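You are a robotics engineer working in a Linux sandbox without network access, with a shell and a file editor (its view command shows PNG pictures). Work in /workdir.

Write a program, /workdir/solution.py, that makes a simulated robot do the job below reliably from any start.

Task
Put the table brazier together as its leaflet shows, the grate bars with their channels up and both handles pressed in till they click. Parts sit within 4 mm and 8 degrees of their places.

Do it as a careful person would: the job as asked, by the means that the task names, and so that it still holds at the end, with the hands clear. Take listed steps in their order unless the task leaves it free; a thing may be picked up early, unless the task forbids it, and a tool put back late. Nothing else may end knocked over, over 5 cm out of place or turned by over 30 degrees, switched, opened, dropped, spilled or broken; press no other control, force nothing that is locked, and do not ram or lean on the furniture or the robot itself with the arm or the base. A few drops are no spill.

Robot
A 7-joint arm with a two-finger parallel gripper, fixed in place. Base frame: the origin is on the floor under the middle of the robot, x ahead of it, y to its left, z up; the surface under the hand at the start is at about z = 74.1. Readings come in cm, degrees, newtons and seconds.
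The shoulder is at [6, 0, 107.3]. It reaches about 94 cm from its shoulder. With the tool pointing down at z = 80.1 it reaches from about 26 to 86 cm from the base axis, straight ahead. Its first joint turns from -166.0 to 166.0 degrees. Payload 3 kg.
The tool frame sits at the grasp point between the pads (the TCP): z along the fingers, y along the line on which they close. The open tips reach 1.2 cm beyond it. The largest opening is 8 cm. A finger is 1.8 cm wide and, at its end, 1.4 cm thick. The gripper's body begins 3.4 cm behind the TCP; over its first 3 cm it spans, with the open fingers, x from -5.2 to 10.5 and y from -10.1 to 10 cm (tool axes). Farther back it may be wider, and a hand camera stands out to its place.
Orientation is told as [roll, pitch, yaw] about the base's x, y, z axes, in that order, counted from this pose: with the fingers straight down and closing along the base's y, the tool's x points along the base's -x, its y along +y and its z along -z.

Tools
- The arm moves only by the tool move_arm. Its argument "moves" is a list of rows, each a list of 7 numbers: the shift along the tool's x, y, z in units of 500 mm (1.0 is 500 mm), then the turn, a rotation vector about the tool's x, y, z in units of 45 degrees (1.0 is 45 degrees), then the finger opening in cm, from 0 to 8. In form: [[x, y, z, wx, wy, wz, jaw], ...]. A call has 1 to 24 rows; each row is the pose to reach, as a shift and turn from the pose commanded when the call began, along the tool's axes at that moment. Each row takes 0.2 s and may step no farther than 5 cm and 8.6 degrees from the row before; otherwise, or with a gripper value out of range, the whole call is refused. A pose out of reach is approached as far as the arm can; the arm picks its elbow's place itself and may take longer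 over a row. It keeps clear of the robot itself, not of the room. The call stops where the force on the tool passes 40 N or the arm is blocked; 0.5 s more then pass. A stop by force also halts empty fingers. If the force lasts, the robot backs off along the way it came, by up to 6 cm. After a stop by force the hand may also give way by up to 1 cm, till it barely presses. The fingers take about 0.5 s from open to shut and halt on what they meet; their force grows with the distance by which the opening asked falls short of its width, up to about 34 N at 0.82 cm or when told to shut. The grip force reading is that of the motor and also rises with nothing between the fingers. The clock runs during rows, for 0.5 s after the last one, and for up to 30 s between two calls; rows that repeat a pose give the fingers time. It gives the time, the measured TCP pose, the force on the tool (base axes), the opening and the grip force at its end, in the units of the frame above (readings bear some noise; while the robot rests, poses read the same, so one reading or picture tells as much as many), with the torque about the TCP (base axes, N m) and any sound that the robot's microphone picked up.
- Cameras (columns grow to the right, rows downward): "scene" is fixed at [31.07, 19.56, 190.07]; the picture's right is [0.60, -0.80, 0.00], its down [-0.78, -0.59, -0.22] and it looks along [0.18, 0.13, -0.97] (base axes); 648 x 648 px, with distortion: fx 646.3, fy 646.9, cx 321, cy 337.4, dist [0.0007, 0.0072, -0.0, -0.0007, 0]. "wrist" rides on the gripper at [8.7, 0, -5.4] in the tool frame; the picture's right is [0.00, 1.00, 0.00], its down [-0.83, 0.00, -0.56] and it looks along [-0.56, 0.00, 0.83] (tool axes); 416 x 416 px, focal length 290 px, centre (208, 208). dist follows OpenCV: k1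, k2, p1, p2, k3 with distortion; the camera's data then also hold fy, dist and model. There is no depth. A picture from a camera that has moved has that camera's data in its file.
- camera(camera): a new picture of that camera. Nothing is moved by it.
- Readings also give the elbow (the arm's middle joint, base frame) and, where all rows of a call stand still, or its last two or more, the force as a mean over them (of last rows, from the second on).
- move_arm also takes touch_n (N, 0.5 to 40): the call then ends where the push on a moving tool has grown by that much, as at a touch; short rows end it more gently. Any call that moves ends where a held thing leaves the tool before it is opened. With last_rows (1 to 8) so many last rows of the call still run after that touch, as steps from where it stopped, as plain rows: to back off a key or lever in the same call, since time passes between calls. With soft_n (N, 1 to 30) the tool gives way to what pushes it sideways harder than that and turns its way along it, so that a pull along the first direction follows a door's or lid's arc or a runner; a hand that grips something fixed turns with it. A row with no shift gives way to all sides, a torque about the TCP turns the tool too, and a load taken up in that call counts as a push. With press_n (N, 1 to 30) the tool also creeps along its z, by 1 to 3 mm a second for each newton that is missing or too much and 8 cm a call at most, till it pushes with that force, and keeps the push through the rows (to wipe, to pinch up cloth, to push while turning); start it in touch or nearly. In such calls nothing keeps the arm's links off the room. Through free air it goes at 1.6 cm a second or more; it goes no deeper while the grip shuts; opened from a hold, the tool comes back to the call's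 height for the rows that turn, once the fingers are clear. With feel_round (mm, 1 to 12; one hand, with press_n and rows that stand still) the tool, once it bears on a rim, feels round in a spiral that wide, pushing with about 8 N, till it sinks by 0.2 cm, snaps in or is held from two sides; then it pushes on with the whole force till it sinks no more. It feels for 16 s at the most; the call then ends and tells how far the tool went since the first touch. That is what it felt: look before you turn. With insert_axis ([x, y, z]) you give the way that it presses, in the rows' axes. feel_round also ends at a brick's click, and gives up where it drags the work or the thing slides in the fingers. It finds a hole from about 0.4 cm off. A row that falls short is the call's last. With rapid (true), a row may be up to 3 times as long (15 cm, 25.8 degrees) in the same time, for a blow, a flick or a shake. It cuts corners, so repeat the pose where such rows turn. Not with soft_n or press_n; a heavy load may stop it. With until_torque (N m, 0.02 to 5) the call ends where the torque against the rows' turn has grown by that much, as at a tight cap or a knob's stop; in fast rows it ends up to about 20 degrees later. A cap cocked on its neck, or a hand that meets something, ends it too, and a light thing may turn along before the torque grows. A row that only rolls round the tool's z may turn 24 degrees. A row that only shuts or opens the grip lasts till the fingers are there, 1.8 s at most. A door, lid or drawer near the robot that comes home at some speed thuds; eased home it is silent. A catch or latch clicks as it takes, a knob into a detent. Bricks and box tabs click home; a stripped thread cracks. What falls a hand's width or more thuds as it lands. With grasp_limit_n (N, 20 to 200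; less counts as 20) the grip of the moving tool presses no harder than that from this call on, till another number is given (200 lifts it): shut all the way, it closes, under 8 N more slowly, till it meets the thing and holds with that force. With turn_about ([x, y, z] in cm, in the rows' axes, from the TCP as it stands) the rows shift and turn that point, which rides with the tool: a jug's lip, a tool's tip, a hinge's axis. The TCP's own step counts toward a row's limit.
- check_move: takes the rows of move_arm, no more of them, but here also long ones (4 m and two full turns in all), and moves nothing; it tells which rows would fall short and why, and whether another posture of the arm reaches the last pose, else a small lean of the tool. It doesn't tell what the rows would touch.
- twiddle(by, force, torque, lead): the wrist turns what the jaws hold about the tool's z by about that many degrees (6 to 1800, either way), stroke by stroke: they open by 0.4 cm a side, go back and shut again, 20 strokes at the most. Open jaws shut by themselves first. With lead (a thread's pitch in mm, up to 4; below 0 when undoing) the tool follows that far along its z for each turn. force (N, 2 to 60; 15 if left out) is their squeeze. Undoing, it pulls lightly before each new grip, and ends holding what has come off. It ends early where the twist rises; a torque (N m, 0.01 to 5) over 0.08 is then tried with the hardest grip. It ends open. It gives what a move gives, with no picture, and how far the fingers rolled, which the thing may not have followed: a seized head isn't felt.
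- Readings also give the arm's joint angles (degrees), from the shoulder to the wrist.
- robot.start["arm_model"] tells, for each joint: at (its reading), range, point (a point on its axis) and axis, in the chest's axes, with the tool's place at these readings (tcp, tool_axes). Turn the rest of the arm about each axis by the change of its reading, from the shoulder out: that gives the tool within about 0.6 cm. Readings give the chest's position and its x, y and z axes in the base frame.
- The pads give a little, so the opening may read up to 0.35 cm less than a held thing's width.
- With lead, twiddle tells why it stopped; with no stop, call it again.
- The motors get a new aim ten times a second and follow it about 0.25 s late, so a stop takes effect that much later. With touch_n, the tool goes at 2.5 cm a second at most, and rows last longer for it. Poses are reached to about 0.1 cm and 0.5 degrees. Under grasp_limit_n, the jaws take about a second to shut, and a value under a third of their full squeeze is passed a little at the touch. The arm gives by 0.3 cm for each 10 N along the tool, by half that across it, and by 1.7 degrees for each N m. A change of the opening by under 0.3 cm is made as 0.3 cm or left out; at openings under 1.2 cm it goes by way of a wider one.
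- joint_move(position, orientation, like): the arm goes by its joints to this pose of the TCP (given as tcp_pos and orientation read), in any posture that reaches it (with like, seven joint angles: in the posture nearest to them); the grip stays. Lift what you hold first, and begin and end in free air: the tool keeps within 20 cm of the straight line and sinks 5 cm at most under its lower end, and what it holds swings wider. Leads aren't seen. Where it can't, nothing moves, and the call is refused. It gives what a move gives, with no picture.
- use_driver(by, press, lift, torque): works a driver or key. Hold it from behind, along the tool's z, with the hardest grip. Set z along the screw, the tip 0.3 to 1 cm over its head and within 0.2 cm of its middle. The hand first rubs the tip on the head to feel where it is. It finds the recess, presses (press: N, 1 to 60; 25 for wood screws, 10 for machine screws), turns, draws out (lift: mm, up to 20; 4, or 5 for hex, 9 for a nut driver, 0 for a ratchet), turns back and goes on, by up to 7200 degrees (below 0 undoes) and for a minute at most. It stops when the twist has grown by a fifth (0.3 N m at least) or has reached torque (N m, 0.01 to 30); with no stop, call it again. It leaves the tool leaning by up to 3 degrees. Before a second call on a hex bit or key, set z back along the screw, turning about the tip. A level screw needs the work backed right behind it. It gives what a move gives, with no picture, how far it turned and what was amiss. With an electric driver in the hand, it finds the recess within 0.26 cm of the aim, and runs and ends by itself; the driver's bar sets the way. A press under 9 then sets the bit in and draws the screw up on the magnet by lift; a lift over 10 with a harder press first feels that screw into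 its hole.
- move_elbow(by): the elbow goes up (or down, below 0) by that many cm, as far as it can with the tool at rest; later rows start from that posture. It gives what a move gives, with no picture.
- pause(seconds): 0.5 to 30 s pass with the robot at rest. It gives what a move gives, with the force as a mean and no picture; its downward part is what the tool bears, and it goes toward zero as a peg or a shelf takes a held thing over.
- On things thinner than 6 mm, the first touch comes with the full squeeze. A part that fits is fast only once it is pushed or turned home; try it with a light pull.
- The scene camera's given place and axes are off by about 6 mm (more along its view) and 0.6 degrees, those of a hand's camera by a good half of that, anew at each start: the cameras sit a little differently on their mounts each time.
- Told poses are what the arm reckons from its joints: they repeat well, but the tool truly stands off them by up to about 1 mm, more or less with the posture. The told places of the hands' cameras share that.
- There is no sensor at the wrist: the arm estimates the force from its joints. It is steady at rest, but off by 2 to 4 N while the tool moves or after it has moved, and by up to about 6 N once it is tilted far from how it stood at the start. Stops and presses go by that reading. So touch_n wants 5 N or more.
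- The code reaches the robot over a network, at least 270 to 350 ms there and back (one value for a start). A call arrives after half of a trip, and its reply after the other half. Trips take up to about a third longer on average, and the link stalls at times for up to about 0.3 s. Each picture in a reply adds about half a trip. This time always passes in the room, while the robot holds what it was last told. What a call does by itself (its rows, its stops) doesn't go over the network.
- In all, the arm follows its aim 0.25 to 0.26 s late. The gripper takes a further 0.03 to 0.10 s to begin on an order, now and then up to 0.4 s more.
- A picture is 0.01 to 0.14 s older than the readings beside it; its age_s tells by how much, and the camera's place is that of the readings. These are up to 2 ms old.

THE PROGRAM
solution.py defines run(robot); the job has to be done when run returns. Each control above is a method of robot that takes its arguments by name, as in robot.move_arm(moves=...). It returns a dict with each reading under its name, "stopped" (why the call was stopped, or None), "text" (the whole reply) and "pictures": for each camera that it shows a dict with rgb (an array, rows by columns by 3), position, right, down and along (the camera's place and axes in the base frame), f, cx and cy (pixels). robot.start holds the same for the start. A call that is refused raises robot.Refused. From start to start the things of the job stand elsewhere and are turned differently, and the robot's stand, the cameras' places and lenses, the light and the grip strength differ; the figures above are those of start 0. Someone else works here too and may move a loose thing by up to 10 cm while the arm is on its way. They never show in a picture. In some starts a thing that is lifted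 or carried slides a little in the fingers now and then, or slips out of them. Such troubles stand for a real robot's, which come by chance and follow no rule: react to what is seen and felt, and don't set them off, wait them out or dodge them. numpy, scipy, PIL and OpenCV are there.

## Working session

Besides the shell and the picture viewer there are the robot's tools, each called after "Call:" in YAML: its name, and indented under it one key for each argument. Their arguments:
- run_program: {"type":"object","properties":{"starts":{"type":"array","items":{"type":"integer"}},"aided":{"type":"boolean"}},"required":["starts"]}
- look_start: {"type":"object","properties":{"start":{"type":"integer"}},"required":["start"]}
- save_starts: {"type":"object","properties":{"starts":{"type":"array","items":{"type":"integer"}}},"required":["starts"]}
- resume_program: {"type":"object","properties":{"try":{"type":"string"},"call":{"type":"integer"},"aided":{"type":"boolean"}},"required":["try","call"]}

Start 0 reads:
time: 0.0
tcp_pos: [47.24, 10.88, 99.78]
orientation: [0.0, 0.0, 0.0]
force: [0.0, 0.0, 0.0]
torque: [0.0, 0.0, 0.0]
opening: 7.99
grip_force: 0.0
joint angles: [14.7, -15.1, 0.1, 147.0, 0.0, 48.1, 14.8]
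elbow: [5.79, -0.1, 140.02]
chest position: [-0.01, 0.02, 107.31]
chest axes: [[1.0, 0.0, 0.0], [0.0, 1.0, 0.0], [0.0, 0.0, 1.0]]
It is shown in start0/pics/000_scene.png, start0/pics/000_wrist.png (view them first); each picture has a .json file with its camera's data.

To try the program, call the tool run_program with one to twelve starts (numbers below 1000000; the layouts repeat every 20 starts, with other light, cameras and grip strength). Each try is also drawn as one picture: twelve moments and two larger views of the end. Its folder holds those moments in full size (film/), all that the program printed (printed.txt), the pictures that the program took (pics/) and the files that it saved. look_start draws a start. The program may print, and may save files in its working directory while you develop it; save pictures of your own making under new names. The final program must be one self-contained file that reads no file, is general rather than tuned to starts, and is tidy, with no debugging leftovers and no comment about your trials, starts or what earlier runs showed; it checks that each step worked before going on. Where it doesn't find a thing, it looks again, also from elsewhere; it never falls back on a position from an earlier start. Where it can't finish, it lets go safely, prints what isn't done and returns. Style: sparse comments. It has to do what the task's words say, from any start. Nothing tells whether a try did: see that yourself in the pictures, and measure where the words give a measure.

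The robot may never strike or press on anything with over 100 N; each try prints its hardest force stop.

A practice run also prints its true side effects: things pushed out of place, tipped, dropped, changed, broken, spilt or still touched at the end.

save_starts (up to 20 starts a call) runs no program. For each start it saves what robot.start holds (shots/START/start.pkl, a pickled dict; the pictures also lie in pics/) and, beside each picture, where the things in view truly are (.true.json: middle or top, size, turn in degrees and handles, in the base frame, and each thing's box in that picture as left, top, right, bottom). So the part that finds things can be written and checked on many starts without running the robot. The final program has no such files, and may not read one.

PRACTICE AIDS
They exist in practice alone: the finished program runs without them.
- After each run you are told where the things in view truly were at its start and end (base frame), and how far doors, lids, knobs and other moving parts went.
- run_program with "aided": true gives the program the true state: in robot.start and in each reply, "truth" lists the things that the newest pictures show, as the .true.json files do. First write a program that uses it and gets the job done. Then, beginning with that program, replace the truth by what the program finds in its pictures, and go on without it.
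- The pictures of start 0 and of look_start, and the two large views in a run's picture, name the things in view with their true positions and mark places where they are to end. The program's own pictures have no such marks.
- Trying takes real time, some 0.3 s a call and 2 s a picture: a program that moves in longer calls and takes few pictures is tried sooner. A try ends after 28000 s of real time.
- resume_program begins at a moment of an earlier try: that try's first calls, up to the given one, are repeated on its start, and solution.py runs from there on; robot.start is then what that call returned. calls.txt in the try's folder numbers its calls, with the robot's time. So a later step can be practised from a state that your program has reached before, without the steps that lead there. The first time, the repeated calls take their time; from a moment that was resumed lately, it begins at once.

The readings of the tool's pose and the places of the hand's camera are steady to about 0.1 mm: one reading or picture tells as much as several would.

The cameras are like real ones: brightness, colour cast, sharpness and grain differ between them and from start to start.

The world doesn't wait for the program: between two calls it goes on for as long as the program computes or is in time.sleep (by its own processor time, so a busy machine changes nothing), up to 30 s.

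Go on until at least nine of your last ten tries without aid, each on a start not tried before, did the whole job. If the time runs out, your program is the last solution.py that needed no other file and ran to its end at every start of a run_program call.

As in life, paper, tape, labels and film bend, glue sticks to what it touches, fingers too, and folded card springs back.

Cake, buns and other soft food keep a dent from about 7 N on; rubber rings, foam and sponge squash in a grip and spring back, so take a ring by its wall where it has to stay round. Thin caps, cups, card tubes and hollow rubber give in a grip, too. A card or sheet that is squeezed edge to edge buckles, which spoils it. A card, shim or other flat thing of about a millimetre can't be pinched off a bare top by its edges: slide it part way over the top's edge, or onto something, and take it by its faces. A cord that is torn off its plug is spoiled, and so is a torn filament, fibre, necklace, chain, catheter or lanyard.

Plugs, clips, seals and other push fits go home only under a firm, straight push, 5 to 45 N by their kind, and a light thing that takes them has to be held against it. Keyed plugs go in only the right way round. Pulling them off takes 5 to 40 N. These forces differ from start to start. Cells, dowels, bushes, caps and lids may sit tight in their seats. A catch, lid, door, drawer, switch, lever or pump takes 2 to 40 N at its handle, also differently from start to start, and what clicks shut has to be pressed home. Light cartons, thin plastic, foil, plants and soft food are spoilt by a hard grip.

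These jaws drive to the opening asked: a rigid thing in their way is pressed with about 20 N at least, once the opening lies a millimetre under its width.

```bash
cd /workdir; ls -laR . | head -50; cat start0/pics/*.json; nproc; python3 -V
```

```text
.:
total 16
drwxr-xr-x  4 agent agent 4096 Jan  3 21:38 .
drwxr-xr-x 22 root  root  4096 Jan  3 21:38 ..
drwxr-xr-x  2 agent agent 4096 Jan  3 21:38 pics
drwxr-xr-x  3 agent agent 4096 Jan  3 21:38 start0

./pics:
total 8
drwxr-xr-x 2 agent agent 4096 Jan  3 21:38 .
drwxr-xr-x 4 agent agent 4096 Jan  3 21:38 ..

./start0:
total 12
drwxr-xr-x 3 agent agent 4096 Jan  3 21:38 .
drwxr-xr-x 4 agent agent 4096 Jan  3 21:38 ..
drwxr-xr-x 2 agent agent 4096 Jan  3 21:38 pics

./start0/pics:
total 920
drwxr-xr-x 2 agent agent   4096 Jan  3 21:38 .
drwxr-xr-x 3 agent agent   4096 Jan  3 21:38 ..
-rw-r--r-- 1 agent agent    271 Jan  1  1970 000_scene.json
-rw-r--r-- 1 agent agent 621250 Jan  1  1970 000_scene.png
-rw-r--r-- 1 agent agent    192 Jan  1  1970 000_wrist.json
-rw-r--r-- 1 agent agent 299275 Jan  1  1970 000_wrist.png
{"position": [31.07, 19.56, 190.07], "right": [0.6015, -0.7989, 0.0], "down": [-0.7789, -0.5865, -0.2221], "along": [0.1774, 0.1336, -0.975], "f": 646.3, "cx": 321.0, "cy": 337.4, "fy": 646.9, "dist": [0.0007, 0.0072, -0.0, -0.0007, 0], "model": "radial", "age_s": 0.048}{"position": [38.61, 10.9, 105.09], "right": [0.0004, 1.0, -0.001], "down": [0.8265, 0.0002, 0.5629], "along": [0.5629, -0.0011, -0.8265], "f": 289.5, "cx": 208.0, "cy": 208.0, "age_s": 0.036}2
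Python 3.13.15
```

View /workdir/start0/pics/000_scene.png

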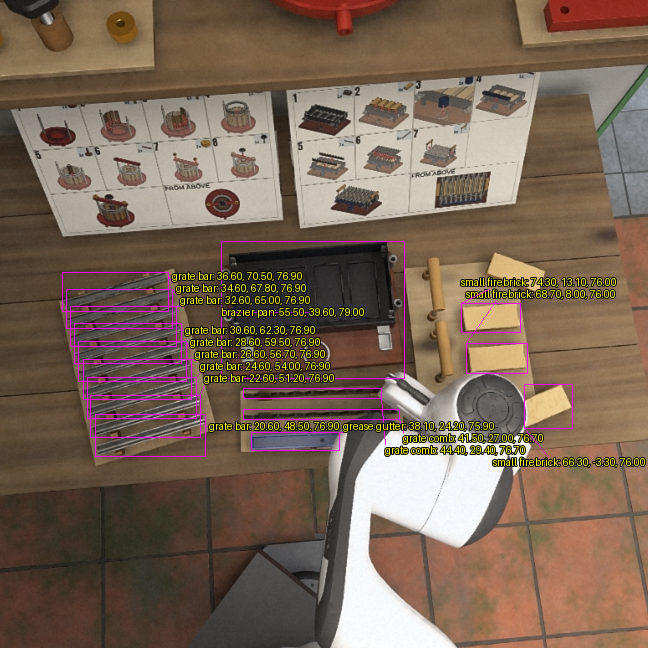

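View /workdir/start0/pics/000_wrist.png

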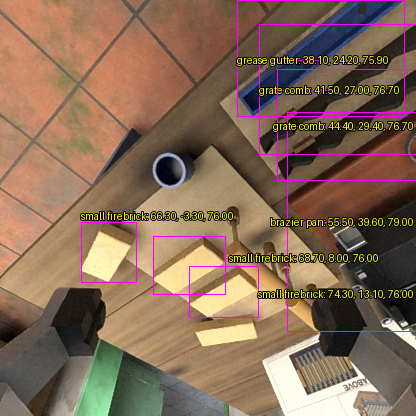

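Call:
save_starts:
  starts: [0,1,2,3,4,5,6,7,8,9,10,11,12,13,14,15,16,17,18,19]

```text
shots/0: start.pkl, pics/000_scene.true.json, pics/000_wrist.true.json
shots/1: start.pkl, pics/000_scene.true.json, pics/000_wrist.true.json
shots/2: start.pkl, pics/000_scene.true.json, pics/000_wrist.true.json
shots/3: start.pkl, pics/000_scene.true.json, pics/000_wrist.true.json
shots/4: start.pkl, pics/000_scene.true.json, pics/000_wrist.true.json
shots/5: start.pkl, pics/000_scene.true.json, pics/000_wrist.true.json
shots/6: start.pkl, pics/000_scene.true.json, pics/000_wrist.true.json
shots/7: start.pkl, pics/000_scene.true.json, pics/000_wrist.true.json
shots/8: start.pkl, pics/000_scene.true.json, pics/000_wrist.true.json
shots/9: start.pkl, pics/000_scene.true.json, pics/000_wrist.true.json
shots/10: start.pkl, pics/000_scene.true.json, pics/000_wrist.true.json
shots/11: start.pkl, pics/000_scene.true.json, pics/000_wrist.true.json
shots/12: start.pkl, pics/000_scene.true.json, pics/000_wrist.true.json
shots/13: start.pkl, pics/000_scene.true.json, pics/000_wrist.true.json
shots/14: start.pkl, pics/000_scene.true.json, pics/000_wrist.true.json
shots/15: start.pkl, pics/000_scene.true.json, pics/000_wrist.true.json
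shots/16: start.pkl, pics/000_scene.true.json, pics/000_wrist.true.json
shots/17: start.pkl, pics/000_scene.true.json, pics/000_wrist.true.json
shots/18: start.pkl, pics/000_scene.true.json, pics/000_wrist.true.json
shots/19: start.pkl, pics/000_scene.true.json, pics/000_wrist.true.json
```

```bash
cd /workdir; ls -R shots | head -30; cat shots/0/pics/*.true.json
```

```text
shots:
0
1
10
11
12
13
14
15
16
17
18
19
2
3
4
5
6
7
8
9

shots/0:
pics
start.pkl

shots/0/pics:
000_scene.json
000_scene.png
000_scene.true.json
{"time_s": 0.0, "things": [{"name": "brazier pan", "centre": [55.5, 39.6, 79.0], "size": [31.4, 21.5, 9.9], "yaw": -48.0, "tilt": 0, "foot_top_z": [74.1, 84.0], "box": [221, 241, 404, 378]}, {"name": "grate bar", "centre": [20.6, 48.5, 76.9], "size": [1.7, 19.0, 1.5], "yaw": 54.0, "tilt": 0, "foot_top_z": [76.2, 77.7], "box": [95, 414, 205, 456]}, {"name": "grate bar", "centre": [22.6, 51.2, 76.9], "size": [1.7, 19.0, 1.5], "yaw": 54.0, "tilt": 0, "foot_top_z": [76.2, 77.7], "box": [90, 395, 200, 437]}, {"name": "grate bar", "centre": [24.6, 54.0, 76.9], "size": [1.7, 19.0, 1.5], "yaw": 54.0, "tilt": 0, "foot_top_z": [76.2, 77.7], "box": [87, 377, 196, 418]}, {"name": "grate bar", "centre": [26.6, 56.7, 76.9], "size": [1.7, 19.0, 1.5], "yaw": 54.0, "tilt": 0, "foot_top_z": [76.2, 77.7], "box": [83, 359, 191, 399]}, {"name": "grate bar", "centre": [28.6, 59.5, 76.9], "size": [1.7, 19.0, 1.5], "yaw": 54.0, "tilt": 0, "foot_top_z": [76.2, 77.7], "box": [78, 341, 186, 381]}, {"name": "grate bar", "centre": [30.6, 62.3, 76.9], "size": [1.7, 19.0, 1.5], "yaw": 54.0, "tilt": 0, "foot_top_z": [76.2, 77.7], "box": [74, 323, 181, 363]}, {"name": "grate bar", "centre": [32.6, 65.0, 76.9], "size": [1.7, 19.0, 1.5], "yaw": 54.0, "tilt": 0, "foot_top_z": [76.2, 77.7],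 "box": [70, 306, 176, 346]}, {"name": "grate bar", "centre": [34.6, 67.8, 76.9], "size": [1.7, 19.0, 1.5], "yaw": 54.0, "tilt": 0, "foot_top_z": [76.2, 77.7], "box": [66, 289, 172, 328]}, {"name": "grate bar", "centre": [36.6, 70.5, 76.9], "size": [1.7, 19.0, 1.5], "yaw": 54.0, "tilt": 0, "foot_top_z": [76.2, 77.7], "box": [62, 272, 168, 311]}, {"name": "grate comb", "centre": [41.5, 27.0, 76.7], "size": [27.0, 0.5, 3.4], "yaw": -51.0, "tilt": 0, "foot_top_z": [75.0, 78.4], "box": [243, 409, 399, 419]}, {"name": "grate comb", "centre": [44.4, 29.4, 76.7], "size": [27.0, 0.5, 3.4], "yaw": -51.0, "tilt": 0, "foot_top_z": [75.0, 78.4], "box": [243, 388, 381, 398]}, {"name": "grease gutter", "centre": [38.1, 24.2, 75.9], "size": [25.0, 2.4, 1.8], "yaw": -51.0, "tilt": 0, "foot_top_z": [75.0, 76.8], "box": [251, 432, 339, 450]}, {"name": "small firebrick", "centre": [66.3, -3.3, 76.0], "size": [4.4, 10.0, 2.0], "yaw": -121.0, "tilt": 10, "foot_top_z": [74.1, 77.9], "box": [524, 384, 572, 428]}, {"name": "small firebrick", "centre": [68.7, 8.0, 76.0], "size": [4.4, 10.0, 2.0], "yaw": 42.0, "tilt": 0, "foot_top_z": [75.0, 77.0], "box": [466, 343, 527, 373]}, {"name": "small firebrick", "centre": [74.3, 13.1, 76.0], "size": [4.4, 10.0, 2.0], "yaw": 42.0, "tilt": 0, "foot_top_z": [75.0, 77.0], "box": [461, 303, 520, 332]}]}{"time_s": 0.0, "things": [{"name": "brazier pan", "centre": [55.5, 39.6, 79.0], "size": [31.4, 21.5, 9.9], "yaw": -48.0, "tilt": 0, "foot_top_z": [74.1, 84.0], "box": [287, 112, 416, 331]}, {"name": "grate bar", "centre": [20.6, 48.5, 76.9], "size": [1.7, 19.0, 1.5], "yaw": 54.0, "tilt": 0, "foot_top_z": [76.2, 77.7]}, {"name": "grate bar", "centre": [22.6, 51.2, 76.9], "size": [1.7, 19.0, 1.5], "yaw": 54.0, "tilt": 0, "foot_top_z": [76.2, 77.7]}, {"name": "grate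 bar", "centre": [24.6, 54.0, 76.9], "size": [1.7, 19.0, 1.5], "yaw": 54.0, "tilt": 0, "foot_top_z": [76.2, 77.7]}, {"name": "grate bar", "centre": [26.6, 56.7, 76.9], "size": [1.7, 19.0, 1.5], "yaw": 54.0, "tilt": 0, "foot_top_z": [76.2, 77.7]}, {"name": "grate bar", "centre": [28.6, 59.5, 76.9], "size": [1.7, 19.0, 1.5], "yaw": 54.0, "tilt": 0, "foot_top_z": [76.2, 77.7]}, {"name": "grate bar", "centre": [30.6, 62.3, 76.9], "size": [1.7, 19.0, 1.5], "yaw": 54.0, "tilt": 0, "foot_top_z": [76.2, 77.7]}, {"name": "grate bar", "centre": [32.6, 65.0, 76.9], "size": [1.7, 19.0, 1.5], "yaw": 54.0, "tilt": 0, "foot_top_z": [76.2, 77.7]}, {"name": "grate bar", "centre": [34.6, 67.8, 76.9], "size": [1.7, 19.0, 1.5], "yaw": 54.0, "tilt": 0, "foot_top_z": [76.2, 77.7]}, {"name": "grate bar", "centre": [36.6, 70.5, 76.9], "size": [1.7, 19.0, 1.5], "yaw": 54.0, "tilt": 0, "foot_top_z": [76.2, 77.7]}, {"name": "grate comb", "centre": [41.5, 27.0, 76.7], "size": [27.0, 0.5, 3.4], "yaw": -51.0, "tilt": 0, "foot_top_z": [75.0, 78.4], "box": [259, 24, 416, 154]}, {"name": "grate comb", "centre": [44.4, 29.4, 76.7], "size": [27.0, 0.5, 3.4], "yaw": -51.0, "tilt": 0, "foot_top_z": [75.0, 78.4], "box": [277, 69, 416, 180]}, {"name": "grease gutter", "centre": [38.1, 24.2, 75.9], "size": [25.0, 2.4, 1.8], "yaw": -51.0, "tilt": 0, "foot_top_z": [75.0, 76.8], "box": [237, 0, 404, 116]}, {"name": "small firebrick", "centre": [66.3, -3.3, 76.0], "size": [4.4, 10.0, 2.0], "yaw": -121.0, "tilt": 10, "foot_top_z": [74.1, 77.9], "box": [81, 222, 136, 282]}, {"name": "small firebrick", "centre": [68.7, 8.0, 76.0], "size": [4.4, 10.0, 2.0], "yaw": 42.0, "tilt": 0, "foot_top_z": [75.0, 77.0], "box": [153, 236, 225, 294]}, {"name": "small firebrick", "centre": [74.3, 13.1, 76.0], "size": [4.4, 10.0, 2.0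], "yaw": 42.0, "tilt": 0, "foot_top_z": [75.0, 77.0], "box": [189, 266, 258, 317]}]}
```

```bash
cd /workdir; cat > lst.py <<'E'
import json,pickle,sys
for s in range(20):
    st=pickle.load(open(f'shots/{s}/start.pkl','rb'))
    if s==0:
        for k,v in st.items():
            if k!='pictures': print(k,v)
        print({k:[kk for kk in v] for k,v in st['pictures'].items()})
    seen={}
    for c in('scene','wrist'):
        for t in json.load(open(f'shots/{s}/pics/000_{c}.true.json'))['things']:
            t.pop('box',None)
            seen[(t['name'],tuple(t['centre']))]=t
    print('==',s,st['tcp_pos'],st['pictures']['scene']['position'],st['pictures']['scene']['along'],st['pictures']['scene']['f'],st['chest position'] if 'chest position' in st else '')
    bars=[t for t in seen.values() if t['name']=='grate bar']
    print('  bars',len(bars),bars[0]['centre'] if bars else '',bars[-1] if bars else '')
    for t in seen.values():
        if t['name']!='grate bar': print('  ',*t.values())
E
python3 lst.py
```

```text
stopped None
text time: 0.0
tcp_pos: [47.24, 10.88, 99.78]
orientation: [0.0, 0.0, 0.0]
force: [0.0, 0.0, 0.0]
torque: [0.0, 0.0, 0.0]
opening: 7.99
grip_force: 0.0
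joint angles: [14.7, -15.1, 0.1, 147.0, 0.0, 48.1, 14.8]
elbow: [5.79, -0.1, 140.02]
chest position: [-0.01, 0.02, 107.31]
chest axes: [[1.0, 0.0, 0.0], [0.0, 1.0, 0.0], [0.0, 0.0, 1.0]]
time 0.0
tcp_pos [47.24, 10.88, 99.78]
orientation [0.0, 0.0, 0.0]
force [0.0, 0.0, 0.0]
torque [0.0, 0.0, 0.0]
opening 7.99
grip_force 0.0
joint angles [14.7, -15.1, 0.1, 147.0, 0.0, 48.1, 14.8]
elbow [5.79, -0.1, 140.02]
chest position [-0.01, 0.02, 107.31]
chest axes [[1.0, 0.0, 0.0], [0.0, 1.0, 0.0], [0.0, 0.0, 1.0]]
arm_model {'at': [14.69, -15.08, 0.1, 146.95, 0.03, 48.09, 14.76], 'range': [[-164.0, 164.0], [-99.0, 99.0], [-164.0, 164.0], [6.0, 174.0], [-164.0, 164.0], [-33.0, 179.0], [-209.0, 119.0]], 'point': [[6.0, 0.0, 0.0], [6.0, 0.0, 0.0], [-1.95, -2.09, 30.51], [5.75, -0.05, 32.66], [38.72, 8.65, 13.17], [38.72, 8.65, 13.17], [47.24, 10.89, 2.47]], 'axis': [[0.0, 0.0, 1.0], [-0.2537, 0.9673, 0.0], [-0.2516, -0.066, 0.9656], [-0.2553, 0.9669, -0.0005], [0.72, 0.1898, -0.6675], [-0.255, 0.9669, -0.0001], [0.0006, 0.0001, -1.0]], 'slides': [False, False, False, False, False, False, False], 'tcp': [47.24, 10.89, -7.53], 'tool_axes': [[-1.0, -0.0002, -0.0006], [-0.0002, 1.0, 0.0001], [0.0006, 0.0001, -1.0]]}
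{'scene': ['position', 'right', 'down', 'along', 'f', 'cx', 'cy', 'fy', 'dist', 'model', 'age_s', 'rgb'], 'wrist': ['position', 'right', 'down', 'along', 'f', 'cx', 'cy', 'age_s', 'rgb']}
== 0 [47.24, 10.88, 99.78] [ 31.07  19.56 190.07] [ 0.1774  0.1336 -0.975 ] 646.3 [-0.01, 0.02, 107.31]
  bars 9 [20.6, 48.5, 76.9] {'name': 'grate bar', 'centre': [36.6, 70.5, 76.9], 'size': [1.7, 19.0, 1.5], 'yaw': 54.0, 'tilt': 0, 'foot_top_z': [76.2, 77.7]}
   brazier pan [55.5, 39.6, 79.0] [31.4, 21.5, 9.9] -48.0 0 [74.1, 84.0]
   grate comb [41.5, 27.0, 76.7] [27.0, 0.5, 3.4] -51.0 0 [75.0, 78.4]
   grate comb [44.4, 29.4, 76.7] [27.0, 0.5, 3.4] -51.0 0 [75.0, 78.4]
   grease gutter [38.1, 24.2, 75.9] [25.0, 2.4, 1.8] -51.0 0 [75.0, 76.8]
   small firebrick [66.3, -3.3, 76.0] [4.4, 10.0, 2.0] -121.0 10 [74.1, 77.9]
   small firebrick [68.7, 8.0, 76.0] [4.4, 10.0, 2.0] 42.0 0 [75.0, 77.0]
   small firebrick [74.3, 13.1, 76.0] [4.4, 10.0, 2.0] 42.0 0 [75.0, 77.0]
== 1 [41.25, -13.96, 106.04] [ 30.06  23.36 191.5 ] [ 0.2872 -0.0632 -0.9558] 692.3 [0.01, 0.01, 107.3]
  bars 9 [55.8, 51.7, 77.1] {'name': 'grate bar', 'centre': [82.2, 45.0, 77.1], 'size': [1.7, 19.0, 1.5], 'yaw': -14.0, 'tilt': 0, 'foot_top_z': [76.4, 77.9]}
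   brazier pan [73.6, 15.1, 79.2] [31.4, 21.5, 9.9] -94.0 0 [74.3, 84.2]
   grate comb [55.6, 17.4, 76.9] [27.0, 0.5, 3.4] -93.0 0 [75.2, 78.6]
   grate comb [59.4, 17.2, 76.9] [27.0, 0.5, 3.4] -93.0 0 [75.2, 78.6]
   grease gutter [51.2, 17.7, 76.1] [25.0, 2.4, 1.8] -93.0 0 [75.2, 77.0]
   small firebrick [52.1, -15.3, 76.2] [4.4, 10.0, 2.0] -104.0 0 [75.2, 77.2]
   small firebrick [60.5, -21.6, 76.2] [4.4, 10.0, 2.0] -7.0 0 [75.2, 77.2]
   small firebrick [68.0, -22.5, 76.2] [4.4, 10.0, 2.0] -7.0 0 [75.2, 77.2]
== 2 [28.34, 48.03, 105.88] [ 35.48  20.9  189.77] [ 0.1845 -0.0119 -0.9828] 659.9 [-0.01, 0.0, 107.31]
  bars 9 [40.8, 49.0, 76.9] {'name': 'grate bar', 'centre': [68.0, 49.6, 76.9], 'size': [1.7, 19.0, 1.5], 'yaw': 1.0, 'tilt': 0, 'foot_top_z': [76.1, 77.6]}
   brazier pan [66.3, 18.7, 79.0] [31.4, 21.5, 9.9] -83.0 0 [74.0, 83.9]
   grate comb [46.9, 15.9, 76.6] [27.0, 0.5, 3.4] -86.0 0 [74.9, 78.4]
   grate comb [50.6, 16.2, 76.6] [27.0, 0.5, 3.4] -86.0 0 [74.9, 78.4]
   grease gutter [42.5, 15.6, 75.8] [25.0, 2.4, 1.8] -86.0 0 [74.9, 76.7]
   small firebrick [51.0, -15.3, 75.9] [4.4, 10.0, 2.0] 6.0 0 [74.9, 76.9]
   small firebrick [58.5, -14.6, 75.9] [4.4, 10.0, 2.0] 6.0 0 [74.9, 76.9]
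   small firebrick [66.1, -13.8, 75.9] [4.4, 10.0, 2.0] 6.0 0 [74.9, 76.9]
== 3 [31.4, 46.38, 107.61] [ 46.28  -7.44 189.09] [ 0.1612  0.1534 -0.9749] 554.7 [0.0, 0.01, 107.31]
  bars 9 [49.8, 39.0, 77.8] {'name': 'grate bar', 'centre': [76.7, 42.7, 77.8], 'size': [1.7, 19.0, 1.5], 'yaw': 8.0, 'tilt': 0, 'foot_top_z': [77.0, 78.5]}
   brazier pan [71.9, 10.4, 79.9] [31.4, 21.5, 9.9] -85.0 0 [74.9, 84.8]
   grate comb [52.1, 8.7, 77.5] [27.0, 0.5, 3.4] -86.0 0 [75.8, 79.3]
   grate comb [55.9, 8.9, 77.5] [27.0, 0.5, 3.4] -86.0 0 [75.8, 79.3]
   grease gutter [47.7, 8.4, 76.7] [25.0, 2.4, 1.8] -86.0 0 [75.8, 77.6]
   small firebrick [56.9, -30.6, 76.8] [4.4, 10.0, 2.0] -166.0 0 [75.8, 77.8]
   small firebrick [63.9, -23.9, 76.8] [4.4, 10.0, 2.0] 4.0 0 [75.8, 77.8]
   small firebrick [77.2, -29.0, 76.8] [4.4, 10.0, 2.0] -161.0 0 [75.8, 77.8]
== 4 [34.6, 40.63, 103.29] [ 11.18  -6.68 183.58] [ 0.4268  0.1602 -0.89  ] 652.7 [-0.0, 0.0, 107.3]
  bars 9 [42.1, 49.7, 76.4] {'name': 'grate bar', 'centre': [69.3, 51.2, 76.4], 'size': [1.7, 19.0, 1.5], 'yaw': 3.0, 'tilt': 0, 'foot_top_z': [75.7, 77.2]}
   brazier pan [64.4, 16.3, 78.5] [31.4, 21.5, 9.9] -82.0 0 [73.6, 83.5]
   grate comb [41.9, 18.7, 76.2] [27.0, 0.5, 3.4] -80.0 0 [74.5, 77.9]
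   grate comb [45.6, 19.4, 76.2] [27.0, 0.5, 3.4] -80.0 0 [74.5, 77.9]
   grease gutter [37.6, 17.9, 75.4] [25.0, 2.4, 1.8] -80.0 0 [74.5, 76.3]
   small firebrick [45.2, -20.6, 75.5] [4.4, 10.0, 2.0] 9.0 0 [74.5, 76.5]
   small firebrick [52.8, -23.5, 75.5] [4.4, 10.0, 2.0] 26.0 0 [74.5, 76.5]
   small firebrick [60.2, -18.2, 75.5] [4.4, 10.0, 2.0] 9.0 0 [74.5, 76.5]
== 5 [47.84, 8.09, 100.92] [ 29.07 -14.02 190.31] [ 0.2716  0.1078 -0.9564] 593.1 [-0.0, 0.0, 107.31]
  bars 9 [50.8, 34.6, 76.0] {'name': 'grate bar', 'centre': [77.4, 40.3, 76.0], 'size': [1.7, 19.0, 1.5], 'yaw': 12.0, 'tilt': 0, 'foot_top_z': [75.3, 76.8]}
   brazier pan [66.2, 4.1, 78.1] [31.4, 21.5, 9.9] -90.0 0 [73.2, 83.1]
   grate comb [47.0, 4.3, 75.8] [27.0, 0.5, 3.4] -88.0 0 [74.1, 77.5]
   grate comb [50.8, 4.4, 75.8] [27.0, 0.5, 3.4] -88.0 0 [74.1, 77.5]
   grease gutter [42.6, 4.1, 75.0] [25.0, 2.4, 1.8] -88.0 0 [74.1, 75.9]
   small firebrick [48.7, -30.3, 75.1] [4.4, 10.0, 2.0] 2.0 0 [74.1, 76.1]
   small firebrick [56.3, -30.0, 75.1] [4.4, 10.0, 2.0] 2.0 0 [74.1, 76.1]
   small firebrick [63.9, -29.7, 75.1] [4.4, 10.0, 2.0] 2.0 0 [74.1, 76.1]
== 6 [46.24, 18.14, 98.65] [ 30.97  21.29 189.93] [ 0.3199 -0.0408 -0.9466] 726.3 [-0.02, 0.0, 107.3]
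  bars 9 [53.2, 48.8, 76.1] {'name': 'grate bar', 'centre': [80.4, 49.6, 76.1], 'size': [1.7, 19.0, 1.5], 'yaw': 2.0, 'tilt': 0, 'foot_top_z': [75.4, 76.9]}
   brazier pan [72.0, 19.0, 78.2] [31.4, 21.5, 9.9] -94.0 0 [73.3, 83.2]
   grate comb [52.1, 19.8, 75.9] [27.0, 0.5, 3.4] -93.0 0 [74.2, 77.6]
   grate comb [55.9, 19.6, 75.9] [27.0, 0.5, 3.4] -93.0 0 [74.2, 77.6]
   grease gutter [47.7, 20.1, 75.1] [25.0, 2.4, 1.8] -93.0 0 [74.2, 76.0]
   small firebrick [56.4, -18.7, 75.2] [4.4, 10.0, 2.0] -170.0 0 [74.2, 76.2]
   small firebrick [64.9, -15.4, 75.2] [4.4, 10.0, 2.0] -1.0 0 [74.2, 76.2]
   small firebrick [72.5, -15.6, 75.2] [4.4, 10.0, 2.0] -1.0 0 [74.2, 76.2]
== 7 [36.03, 12.92, 110.48] [ 29.26  -8.28 193.01] [ 0.2233  0.1671 -0.9603] 537.3 [0.0, -0.0, 107.3]
  bars 9 [39.9, 47.5, 77.8] {'name': 'grate bar', 'centre': [66.9, 50.4, 77.8], 'size': [1.7, 19.0, 1.5], 'yaw': 6.0, 'tilt': 0, 'foot_top_z': [77.1, 78.6]}
   brazier pan [58.5, 14.6, 79.9] [31.4, 21.5, 9.9] -84.0 0 [75.0, 84.9]
   grate comb [40.6, 14.1, 77.6] [27.0, 0.5, 3.4] -84.0 0 [75.9, 79.3]
   grate comb [44.4, 14.5, 77.6] [27.0, 0.5, 3.4] -84.0 0 [75.9, 79.3]
   grease gutter [36.2, 13.7, 76.8] [25.0, 2.4, 1.8] -84.0 0 [75.9, 77.7]
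   small firebrick [41.1, -23.2, 76.8] [4.4, 10.0, 2.0] 144.0 11 [74.9, 78.8]
   small firebrick [50.7, -18.0, 76.9] [4.4, 10.0, 2.0] -176.0 0 [75.9, 77.9]
   small firebrick [58.2, -24.5, 76.9] [4.4, 10.0, 2.0] 6.0 0 [75.9, 77.9]
== 8 [38.73, 13.66, 107.25] [ 38.18  -9.62 184.95] [ 0.1884  0.2605 -0.9469] 589.9 [-0.01, -0.01, 107.31]
  bars 9 [44.9, 56.2, 77.1] {'name': 'grate bar', 'centre': [72.0, 54.0, 77.1], 'size': [1.7, 19.0, 1.5], 'yaw': -5.0, 'tilt': 0, 'foot_top_z': [76.3, 77.8]}
   brazier pan [65.9, 24.3, 79.2] [31.4, 21.5, 9.9] -85.0 0 [74.2, 84.1]
   grate comb [45.9, 20.2, 76.9] [27.0, 0.5, 3.4] -84.0 0 [75.1, 78.6]
   grate comb [49.7, 20.6, 76.9] [27.0, 0.5, 3.4] -84.0 0 [75.1, 78.6]
   grease gutter [40.9, 22.7, 76.0] [25.0, 2.4, 1.8] 99.0 0 [75.1, 76.9]
   small firebrick [48.8, -16.8, 76.1] [4.4, 10.0, 2.0] 133.0 0 [75.1, 77.1]
   small firebrick [60.3, -16.6, 76.1] [4.4, 10.0, 2.0] 8.0 0 [75.1, 77.1]
   small firebrick [67.4, -11.1, 76.1] [4.4, 10.0, 2.0] 1.0 0 [75.1, 77.1]
== 9 [41.92, 24.5, 105.23] [ 32.23 -36.54 183.88] [ 0.2798  0.2485 -0.9274] 604.0 [0.01, -0.01, 107.3]
  bars 9 [56.3, 29.9, 76.2] {'name': 'grate bar', 'centre': [82.8, 23.5, 76.2], 'size': [1.7, 19.0, 1.5], 'yaw': -14.0, 'tilt': 0, 'foot_top_z': [75.5, 77.0]}
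   brazier pan [66.1, -5.7, 78.3] [31.4, 21.5, 9.9] -97.0 0 [73.4, 83.3]
   grate comb [49.0, -3.7, 76.0] [27.0, 0.5, 3.4] -97.0 0 [74.3, 77.7]
   grate comb [52.8, -4.2, 76.0] [27.0, 0.5, 3.4] -97.0 0 [74.3, 77.7]
   grease gutter [41.7, -2.5, 74.7] [25.0, 2.4, 1.8] 84.0 23 [73.4, 76.0]
   small firebrick [42.6, -36.5, 75.3] [4.4, 10.0, 2.0] -61.0 0 [74.3, 76.3]
   small firebrick [52.3, -36.8, 75.3] [4.4, 10.0, 2.0] -7.0 0 [74.3, 76.3]
   small firebrick [59.8, -37.7, 75.3] [4.4, 10.0, 2.0] -7.0 0 [74.3, 76.3]
== 10 [36.19, -32.29, 110.69] [ 36.03  36.38 181.97] [ 0.2044 -0.3303 -0.9215] 632.7 [-0.0, -0.01, 107.3]
  bars 9 [52.6, 34.6, 77.4] {'name': 'grate bar', 'centre': [78.9, 27.8, 77.4], 'size': [1.7, 19.0, 1.5], 'yaw': -15.0, 'tilt': 0, 'foot_top_z': [76.7, 78.2]}
   brazier pan [64.0, 0.3, 79.5] [31.4, 21.5, 9.9] -96.0 0 [74.6, 84.5]
   grate comb [46.4, 2.9, 77.2] [27.0, 0.5, 3.4] -97.0 0 [75.5, 78.9]
   grate comb [50.2, 2.4, 77.2] [27.0, 0.5, 3.4] -97.0 0 [75.5, 78.9]
   grease gutter [42.0, 3.4, 76.4] [25.0, 2.4, 1.8] -97.0 0 [75.5, 77.3]
   small firebrick [40.3, -34.5, 76.5] [4.4, 10.0, 2.0] -20.0 0 [75.5, 77.5]
   small firebrick [49.3, -34.3, 76.5] [4.4, 10.0, 2.0] -13.0 0 [75.5, 77.5]
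   small firebrick [58.1, -34.3, 76.5] [4.4, 10.0, 2.0] -2.0 0 [75.5, 77.5]
== 11 [40.05, -22.04, 108.18] [ 30.07  14.19 188.52] [ 0.2222  0.0211 -0.9748] 611.7 [-0.02, 0.02, 107.3]
  bars 9 [44.4, 42.2, 76.9] {'name': 'grate bar', 'centre': [71.1, 47.1, 76.9], 'size': [1.7, 19.0, 1.5], 'yaw': 10.0, 'tilt': 0, 'foot_top_z': [76.2, 77.7]}
   brazier pan [67.3, 12.9, 79.0] [31.4, 21.5, 9.9] -90.0 0 [74.1, 84.0]
   grate comb [46.0, 12.0, 76.7] [27.0, 0.5, 3.4] -88.0 0 [75.0, 78.4]
   grate comb [49.8, 12.2, 76.7] [27.0, 0.5, 3.4] -88.0 0 [75.0, 78.4]
   grease gutter [41.6, 11.8, 75.9] [25.0, 2.4, 1.8] -88.0 0 [75.0, 76.8]
   small firebrick [47.7, -17.8, 76.0] [4.4, 10.0, 2.0] -76.0 0 [75.0, 77.0]
   small firebrick [63.6, -18.6, 76.0] [4.4, 10.0, 2.0] 28.0 0 [75.0, 77.0]
   small firebrick [46.6, -28.1, 75.8] [4.4, 10.0, 2.0] -82.0 17 [74.0, 77.5]
== 12 [31.42, 45.62, 98.33] [ 28.17 -12.53 186.58] [ 0.2723  0.2601 -0.9264] 633.9 [-0.0, 0.01, 107.3]
  bars 9 [33.9, 58.7, 75.9] {'name': 'grate bar', 'centre': [61.0, 60.6, 75.9], 'size': [1.7, 19.0, 1.5], 'yaw': 4.0, 'tilt': 0, 'foot_top_z': [75.2, 76.7]}
   brazier pan [58.4, 28.3, 78.0] [31.4, 21.5, 9.9] -86.0 0 [73.1, 83.0]
   grate comb [39.6, 27.1, 75.7] [27.0, 0.5, 3.4] -81.0 0 [74.0, 77.4]
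   grate comb [43.4, 27.7, 75.7] [27.0, 0.5, 3.4] -81.0 0 [74.0, 77.4]
   grease gutter [35.3, 26.5, 74.9] [25.0, 2.4, 1.8] -81.0 0 [74.0, 75.8]
   small firebrick [40.0, -8.6, 74.9] [4.4, 10.0, 2.0] -7.0 16 [73.0, 76.7]
   small firebrick [51.7, -8.1, 75.0] [4.4, 10.0, 2.0] 7.0 0 [74.0, 76.0]
   small firebrick [59.2, -7.2, 75.0] [4.4, 10.0, 2.0] 7.0 0 [74.0, 76.0]
== 13 [47.43, -18.28, 99.63] [ 34.78 -20.82 190.  ] [ 0.2195  0.1668 -0.9612] 544.0 [-0.02, 0.01, 107.31]
  bars 9 [44.0, 36.1, 76.2] {'name': 'grate bar', 'centre': [71.0, 32.5, 76.2], 'size': [1.7, 19.0, 1.5], 'yaw': -7.0, 'tilt': 0, 'foot_top_z': [75.4, 76.9]}
   brazier pan [65.2, 3.9, 78.3] [31.4, 21.5, 9.9] -91.0 0 [73.3, 83.2]
   grate comb [47.4, 3.6, 76.0] [27.0, 0.5, 3.4] -92.0 0 [74.2, 77.7]
   grate comb [51.2, 3.5, 76.0] [27.0, 0.5, 3.4] -92.0 0 [74.2, 77.7]
   grease gutter [43.0, 3.7, 75.1] [25.0, 2.4, 1.8] -92.0 0 [74.2, 76.0]
   small firebrick [46.6, -35.8, 75.2] [4.4, 10.0, 2.0] -3.0 0 [74.2, 76.2]
   small firebrick [54.9, -35.7, 75.2] [4.4, 10.0, 2.0] 168.0 0 [74.2, 76.2]
   small firebrick [62.8, -31.4, 75.2] [4.4, 10.0, 2.0] -3.0 0 [74.2, 76.2]
== 14 [47.48, -3.07, 99.62] [ 40.01  30.26 188.2 ] [ 0.2012 -0.0084 -0.9795] 632.7 [0.01, -0.01, 107.3]
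  bars 9 [46.2, 58.2, 76.7] {'name': 'grate bar', 'centre': [73.4, 57.5, 76.7], 'size': [1.7, 19.0, 1.5], 'yaw': -2.0, 'tilt': 0, 'foot_top_z': [76.0, 77.5]}
   brazier pan [72.3, 25.8, 78.8] [31.4, 21.5, 9.9] -86.0 0 [73.9, 83.8]
   grate comb [52.1, 25.1, 76.5] [27.0, 0.5, 3.4] -88.0 0 [74.8, 78.2]
   grate comb [55.9, 25.3, 76.5] [27.0, 0.5, 3.4] -88.0 0 [74.8, 78.2]
   grease gutter [47.7, 25.0, 75.7] [25.0, 2.4, 1.8] -88.0 0 [74.8, 76.6]
   small firebrick [52.9, -13.6, 75.8] [4.4, 10.0, 2.0] 143.0 0 [74.8, 76.8]
   small firebrick [61.6, -6.8, 75.8] [4.4, 10.0, 2.0] 4.0 0 [74.8, 76.8]
   small firebrick [69.2, -6.2, 75.8] [4.4, 10.0, 2.0] 4.0 0 [74.8, 76.8]
== 15 [39.83, 29.05, 99.08] [ 23.57 -19.03 186.26] [ 0.3371  0.1949 -0.9211] 685.5 [0.01, -0.01, 107.29]
  bars 9 [52.8, 36.6, 76.1] {'name': 'grate bar', 'centre': [80.0, 36.9, 76.1], 'size': [1.7, 19.0, 1.5], 'yaw': 1.0, 'tilt': 0, 'foot_top_z': [75.4, 76.9]}
   brazier pan [63.2, 3.5, 78.2] [31.4, 21.5, 9.9] -92.0 0 [73.3, 83.2]
   grate comb [45.3, 6.3, 75.9] [27.0, 0.5, 3.4] -94.0 0 [74.2, 77.6]
   grate comb [49.1, 6.0, 75.9] [27.0, 0.5, 3.4] -94.0 0 [74.2, 77.6]
   grease gutter [40.9, 6.6, 75.1] [25.0, 2.4, 1.8] -94.0 0 [74.2, 76.0]
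   small firebrick [42.2, -24.5, 75.2] [4.4, 10.0, 2.0] -102.0 0 [74.2, 76.2]
   small firebrick [51.0, -34.7, 75.2] [4.4, 10.0, 2.0] 177.0 0 [74.2, 76.2]
   small firebrick [58.9, -28.6, 75.2] [4.4, 10.0, 2.0] -2.0 0 [74.2, 76.2]
== 16 [51.68, 2.5, 105.29] [ 16.63 -44.84 182.5 ] [ 0.31    0.0733 -0.9479] 607.6 [-0.0, 0.01, 107.3]
  bars 9 [62.9, -4.1, 75.9] {'name': 'grate bar', 'centre': [82.8, -22.6, 75.9], 'size': [1.7, 19.0, 1.5], 'yaw': -43.0, 'tilt': 0, 'foot_top_z': [75.1, 76.6]}
   brazier pan [57.5, -39.5, 78.0] [31.4, 21.5, 9.9] -129.0 0 [73.0, 82.9]
   grate comb [43.9, -26.4, 75.7] [27.0, 0.5, 3.4] -128.0 0 [73.9, 77.4]
   grate comb [46.9, -28.7, 75.7] [27.0, 0.5, 3.4] -128.0 0 [73.9, 77.4]
   grease gutter [40.4, -23.7, 74.8] [25.0, 2.4, 1.8] -128.0 0 [73.9, 75.7]
   small firebrick [18.8, -51.6, 74.8] [4.4, 10.0, 2.0] -90.0 10 [73.0, 76.6]
   small firebrick [27.6, -62.3, 74.9] [4.4, 10.0, 2.0] 133.0 0 [73.9, 75.9]
   small firebrick [31.7, -66.5, 74.9] [4.4, 10.0, 2.0] -49.0 0 [73.9, 75.9]
== 17 [45.86, 31.06, 104.13] [ 34.6   -8.35 184.57] [ 0.1908  0.091  -0.9774] 573.1 [0.01, -0.01, 107.28]
  bars 9 [44.7, 31.3, 76.2] {'name': 'grate bar', 'centre': [71.9, 32.9, 76.2], 'size': [1.7, 19.0, 1.5], 'yaw': 3.0, 'tilt': 0, 'foot_top_z': [75.4, 76.9]}
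   brazier pan [66.7, 3.4, 78.3] [31.4, 21.5, 9.9] -89.0 0 [73.3, 83.2]
   grate comb [48.4, 1.1, 75.9] [27.0, 0.5, 3.4] -90.0 0 [74.2, 77.7]
   grate comb [52.2, 1.1, 75.9] [27.0, 0.5, 3.4] -90.0 0 [74.2, 77.7]
   grease gutter [44.0, 1.1, 75.1] [25.0, 2.4, 1.8] -90.0 0 [74.2, 76.0]
   small firebrick [54.0, -36.7, 75.2] [4.4, 10.0, 2.0] 19.0 0 [74.2, 76.2]
   small firebrick [61.2, -34.3, 75.2] [4.4, 10.0, 2.0] 19.0 0 [74.2, 76.2]
   small firebrick [68.4, -31.9, 75.2] [4.4, 10.0, 2.0] 19.0 0 [74.2, 76.2]
== 18 [48.52, -0.96, 102.18] [ 39.05   1.63 187.54] [ 0.2093  0.1261 -0.9697] 552.8 [0.01, 0.01, 107.31]
  bars 9 [49.7, 47.3, 77.3] {'name': 'grate bar', 'centre': [76.9, 46.5, 77.3], 'size': [1.7, 19.0, 1.5], 'yaw': -2.0, 'tilt': 0, 'foot_top_z': [76.5, 78.0]}
   brazier pan [69.1, 14.4, 79.4] [31.4, 21.5, 9.9] -97.0 0 [74.4, 84.3]
   grate comb [49.8, 19.7, 77.1] [27.0, 0.5, 3.4] -97.0 0 [75.3, 78.8]
   grate comb [53.6, 19.3, 77.1] [27.0, 0.5, 3.4] -97.0 0 [75.3, 78.8]
   grease gutter [45.5, 20.3, 76.2] [25.0, 2.4, 1.8] -97.0 0 [75.3, 77.1]
   small firebrick [46.2, -13.5, 76.3] [4.4, 10.0, 2.0] -116.0 0 [75.3, 77.3]
   small firebrick [55.4, -17.4, 76.3] [4.4, 10.0, 2.0] -4.0 0 [75.3, 77.3]
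   small firebrick [62.3, -24.0, 76.3] [4.4, 10.0, 2.0] 169.0 0 [75.3, 77.3]
== 19 [38.52, -25.67, 100.82] [ 33.55  17.41 191.66] [ 0.2574 -0.16   -0.953 ] 665.2 [0.01, -0.0, 107.29]
  bars 9 [52.6, 29.4, 77.2] {'name': 'grate bar', 'centre': [79.4, 24.8, 77.2], 'size': [1.7, 19.0, 1.5], 'yaw': -10.0, 'tilt': 0, 'foot_top_z': [76.4, 77.9]}
   brazier pan [70.1, -3.5, 79.3] [31.4, 21.5, 9.9] -94.0 0 [74.3, 84.2]
   grate comb [46.4, -1.3, 76.9] [27.0, 0.5, 3.4] -97.0 0 [75.2, 78.7]
   grate comb [50.2, -1.8, 76.9] [27.0, 0.5, 3.4] -97.0 0 [75.2, 78.7]
   grease gutter [42.0, -0.8, 76.1] [25.0, 2.4, 1.8] -97.0 0 [75.2, 77.0]
   small firebrick [43.0, -34.2, 76.2] [4.4, 10.0, 2.0] -4.0 0 [75.2, 77.2]
   small firebrick [50.6, -34.7, 76.2] [4.4, 10.0, 2.0] -4.0 0 [75.2, 77.2]
   small firebrick [58.2, -35.2, 76.2] [4.4, 10.0, 2.0] -4.0 0 [75.2, 77.2]
```

```bash
cd /workdir; mkdir -p v; python3 -c "
from PIL import Image
im=Image.open('shots/0/pics/000_scene.png');print(im.size)
im.crop((280,60,550,235)).resize((1620,1050),Image.LANCZOS).save('v/a.png')
im.crop((50,230,590,480)).resize((1620,750),Image.LANCZOS).save('v/b.png')
"
```

```text
(648, 648)
```

View /workdir/v/a.png

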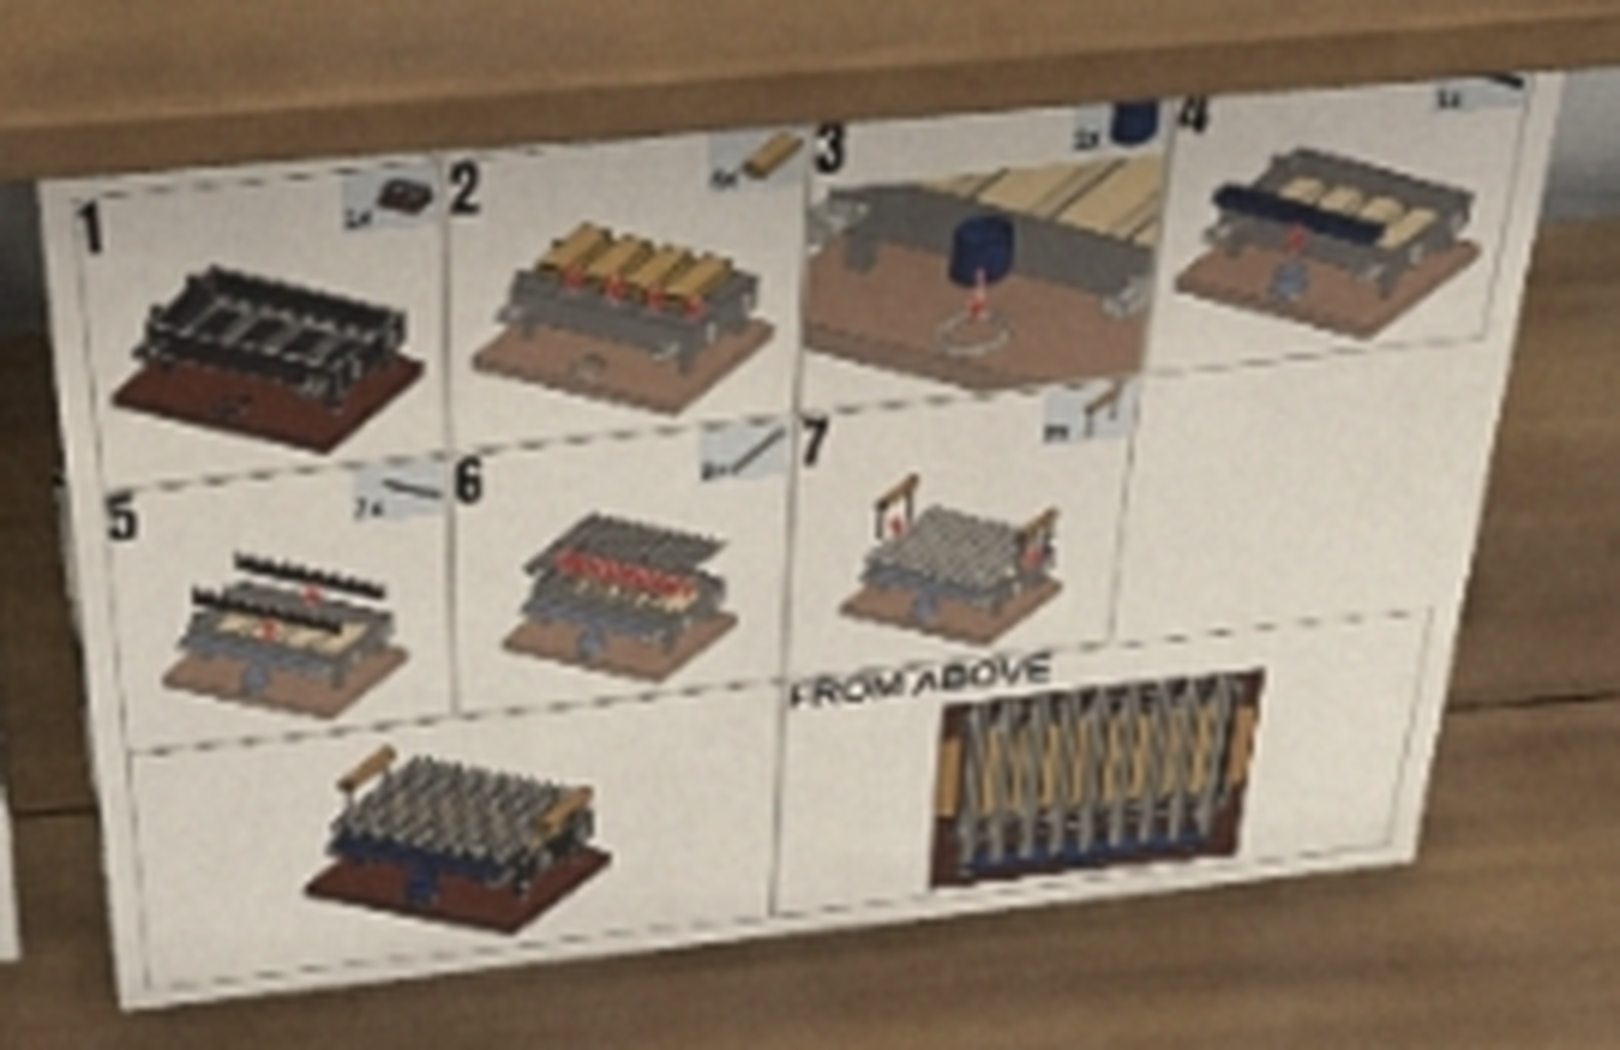

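View /workdir/v/b.png

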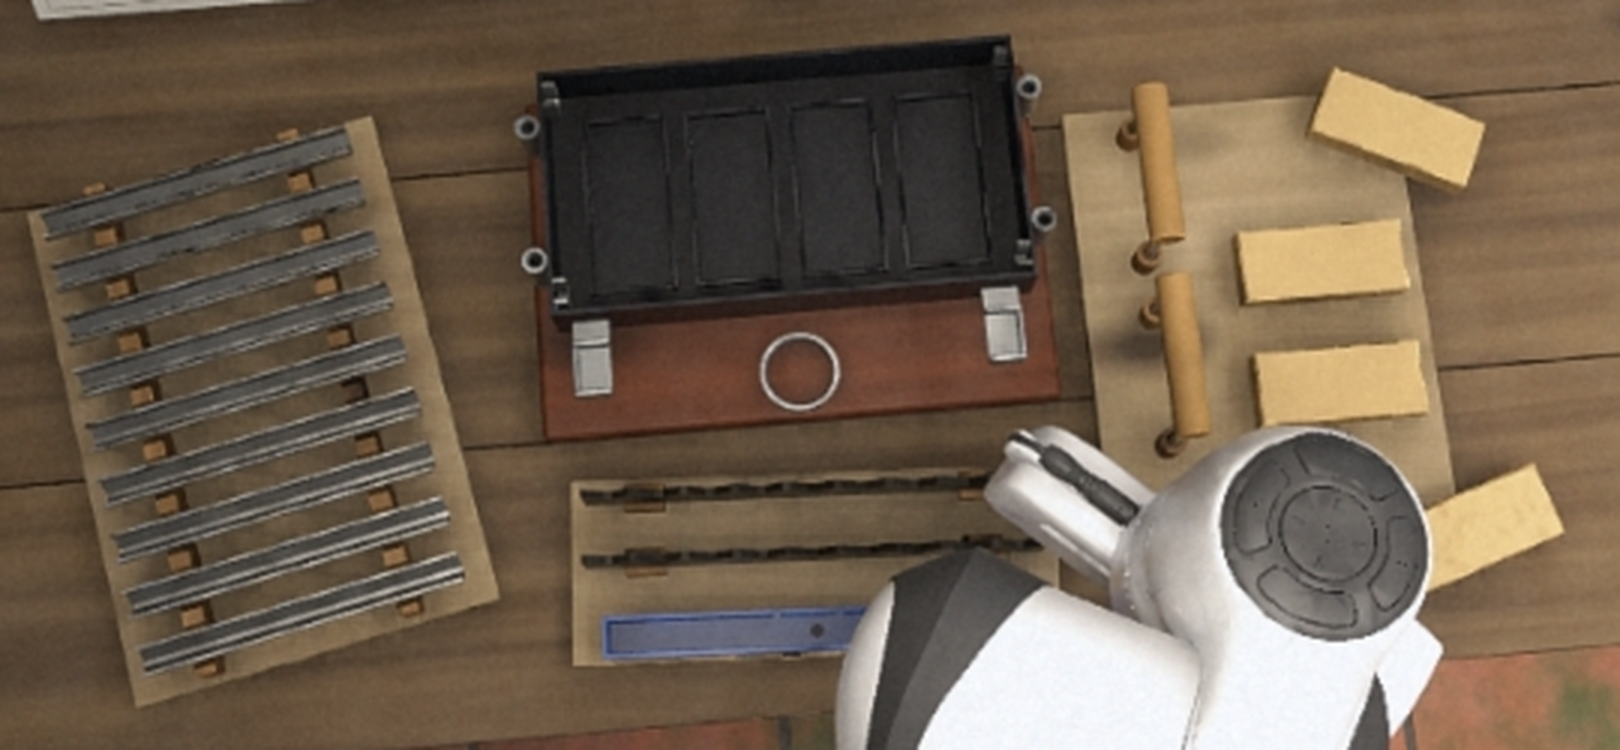

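```bash
cd /workdir; python3 -c "
from PIL import Image
for k in range(0,20,6):
    W=Image.new('RGB',(648*3,648*2))
    for i in range(6):
        if k+i<20: W.paste(Image.open(f'shots/{k+i}/pics/000_scene.png'),(648*(i%3),648*(i//3)))
    W.save(f'v/m{k}.png')
"
```

```text
(no output)
```

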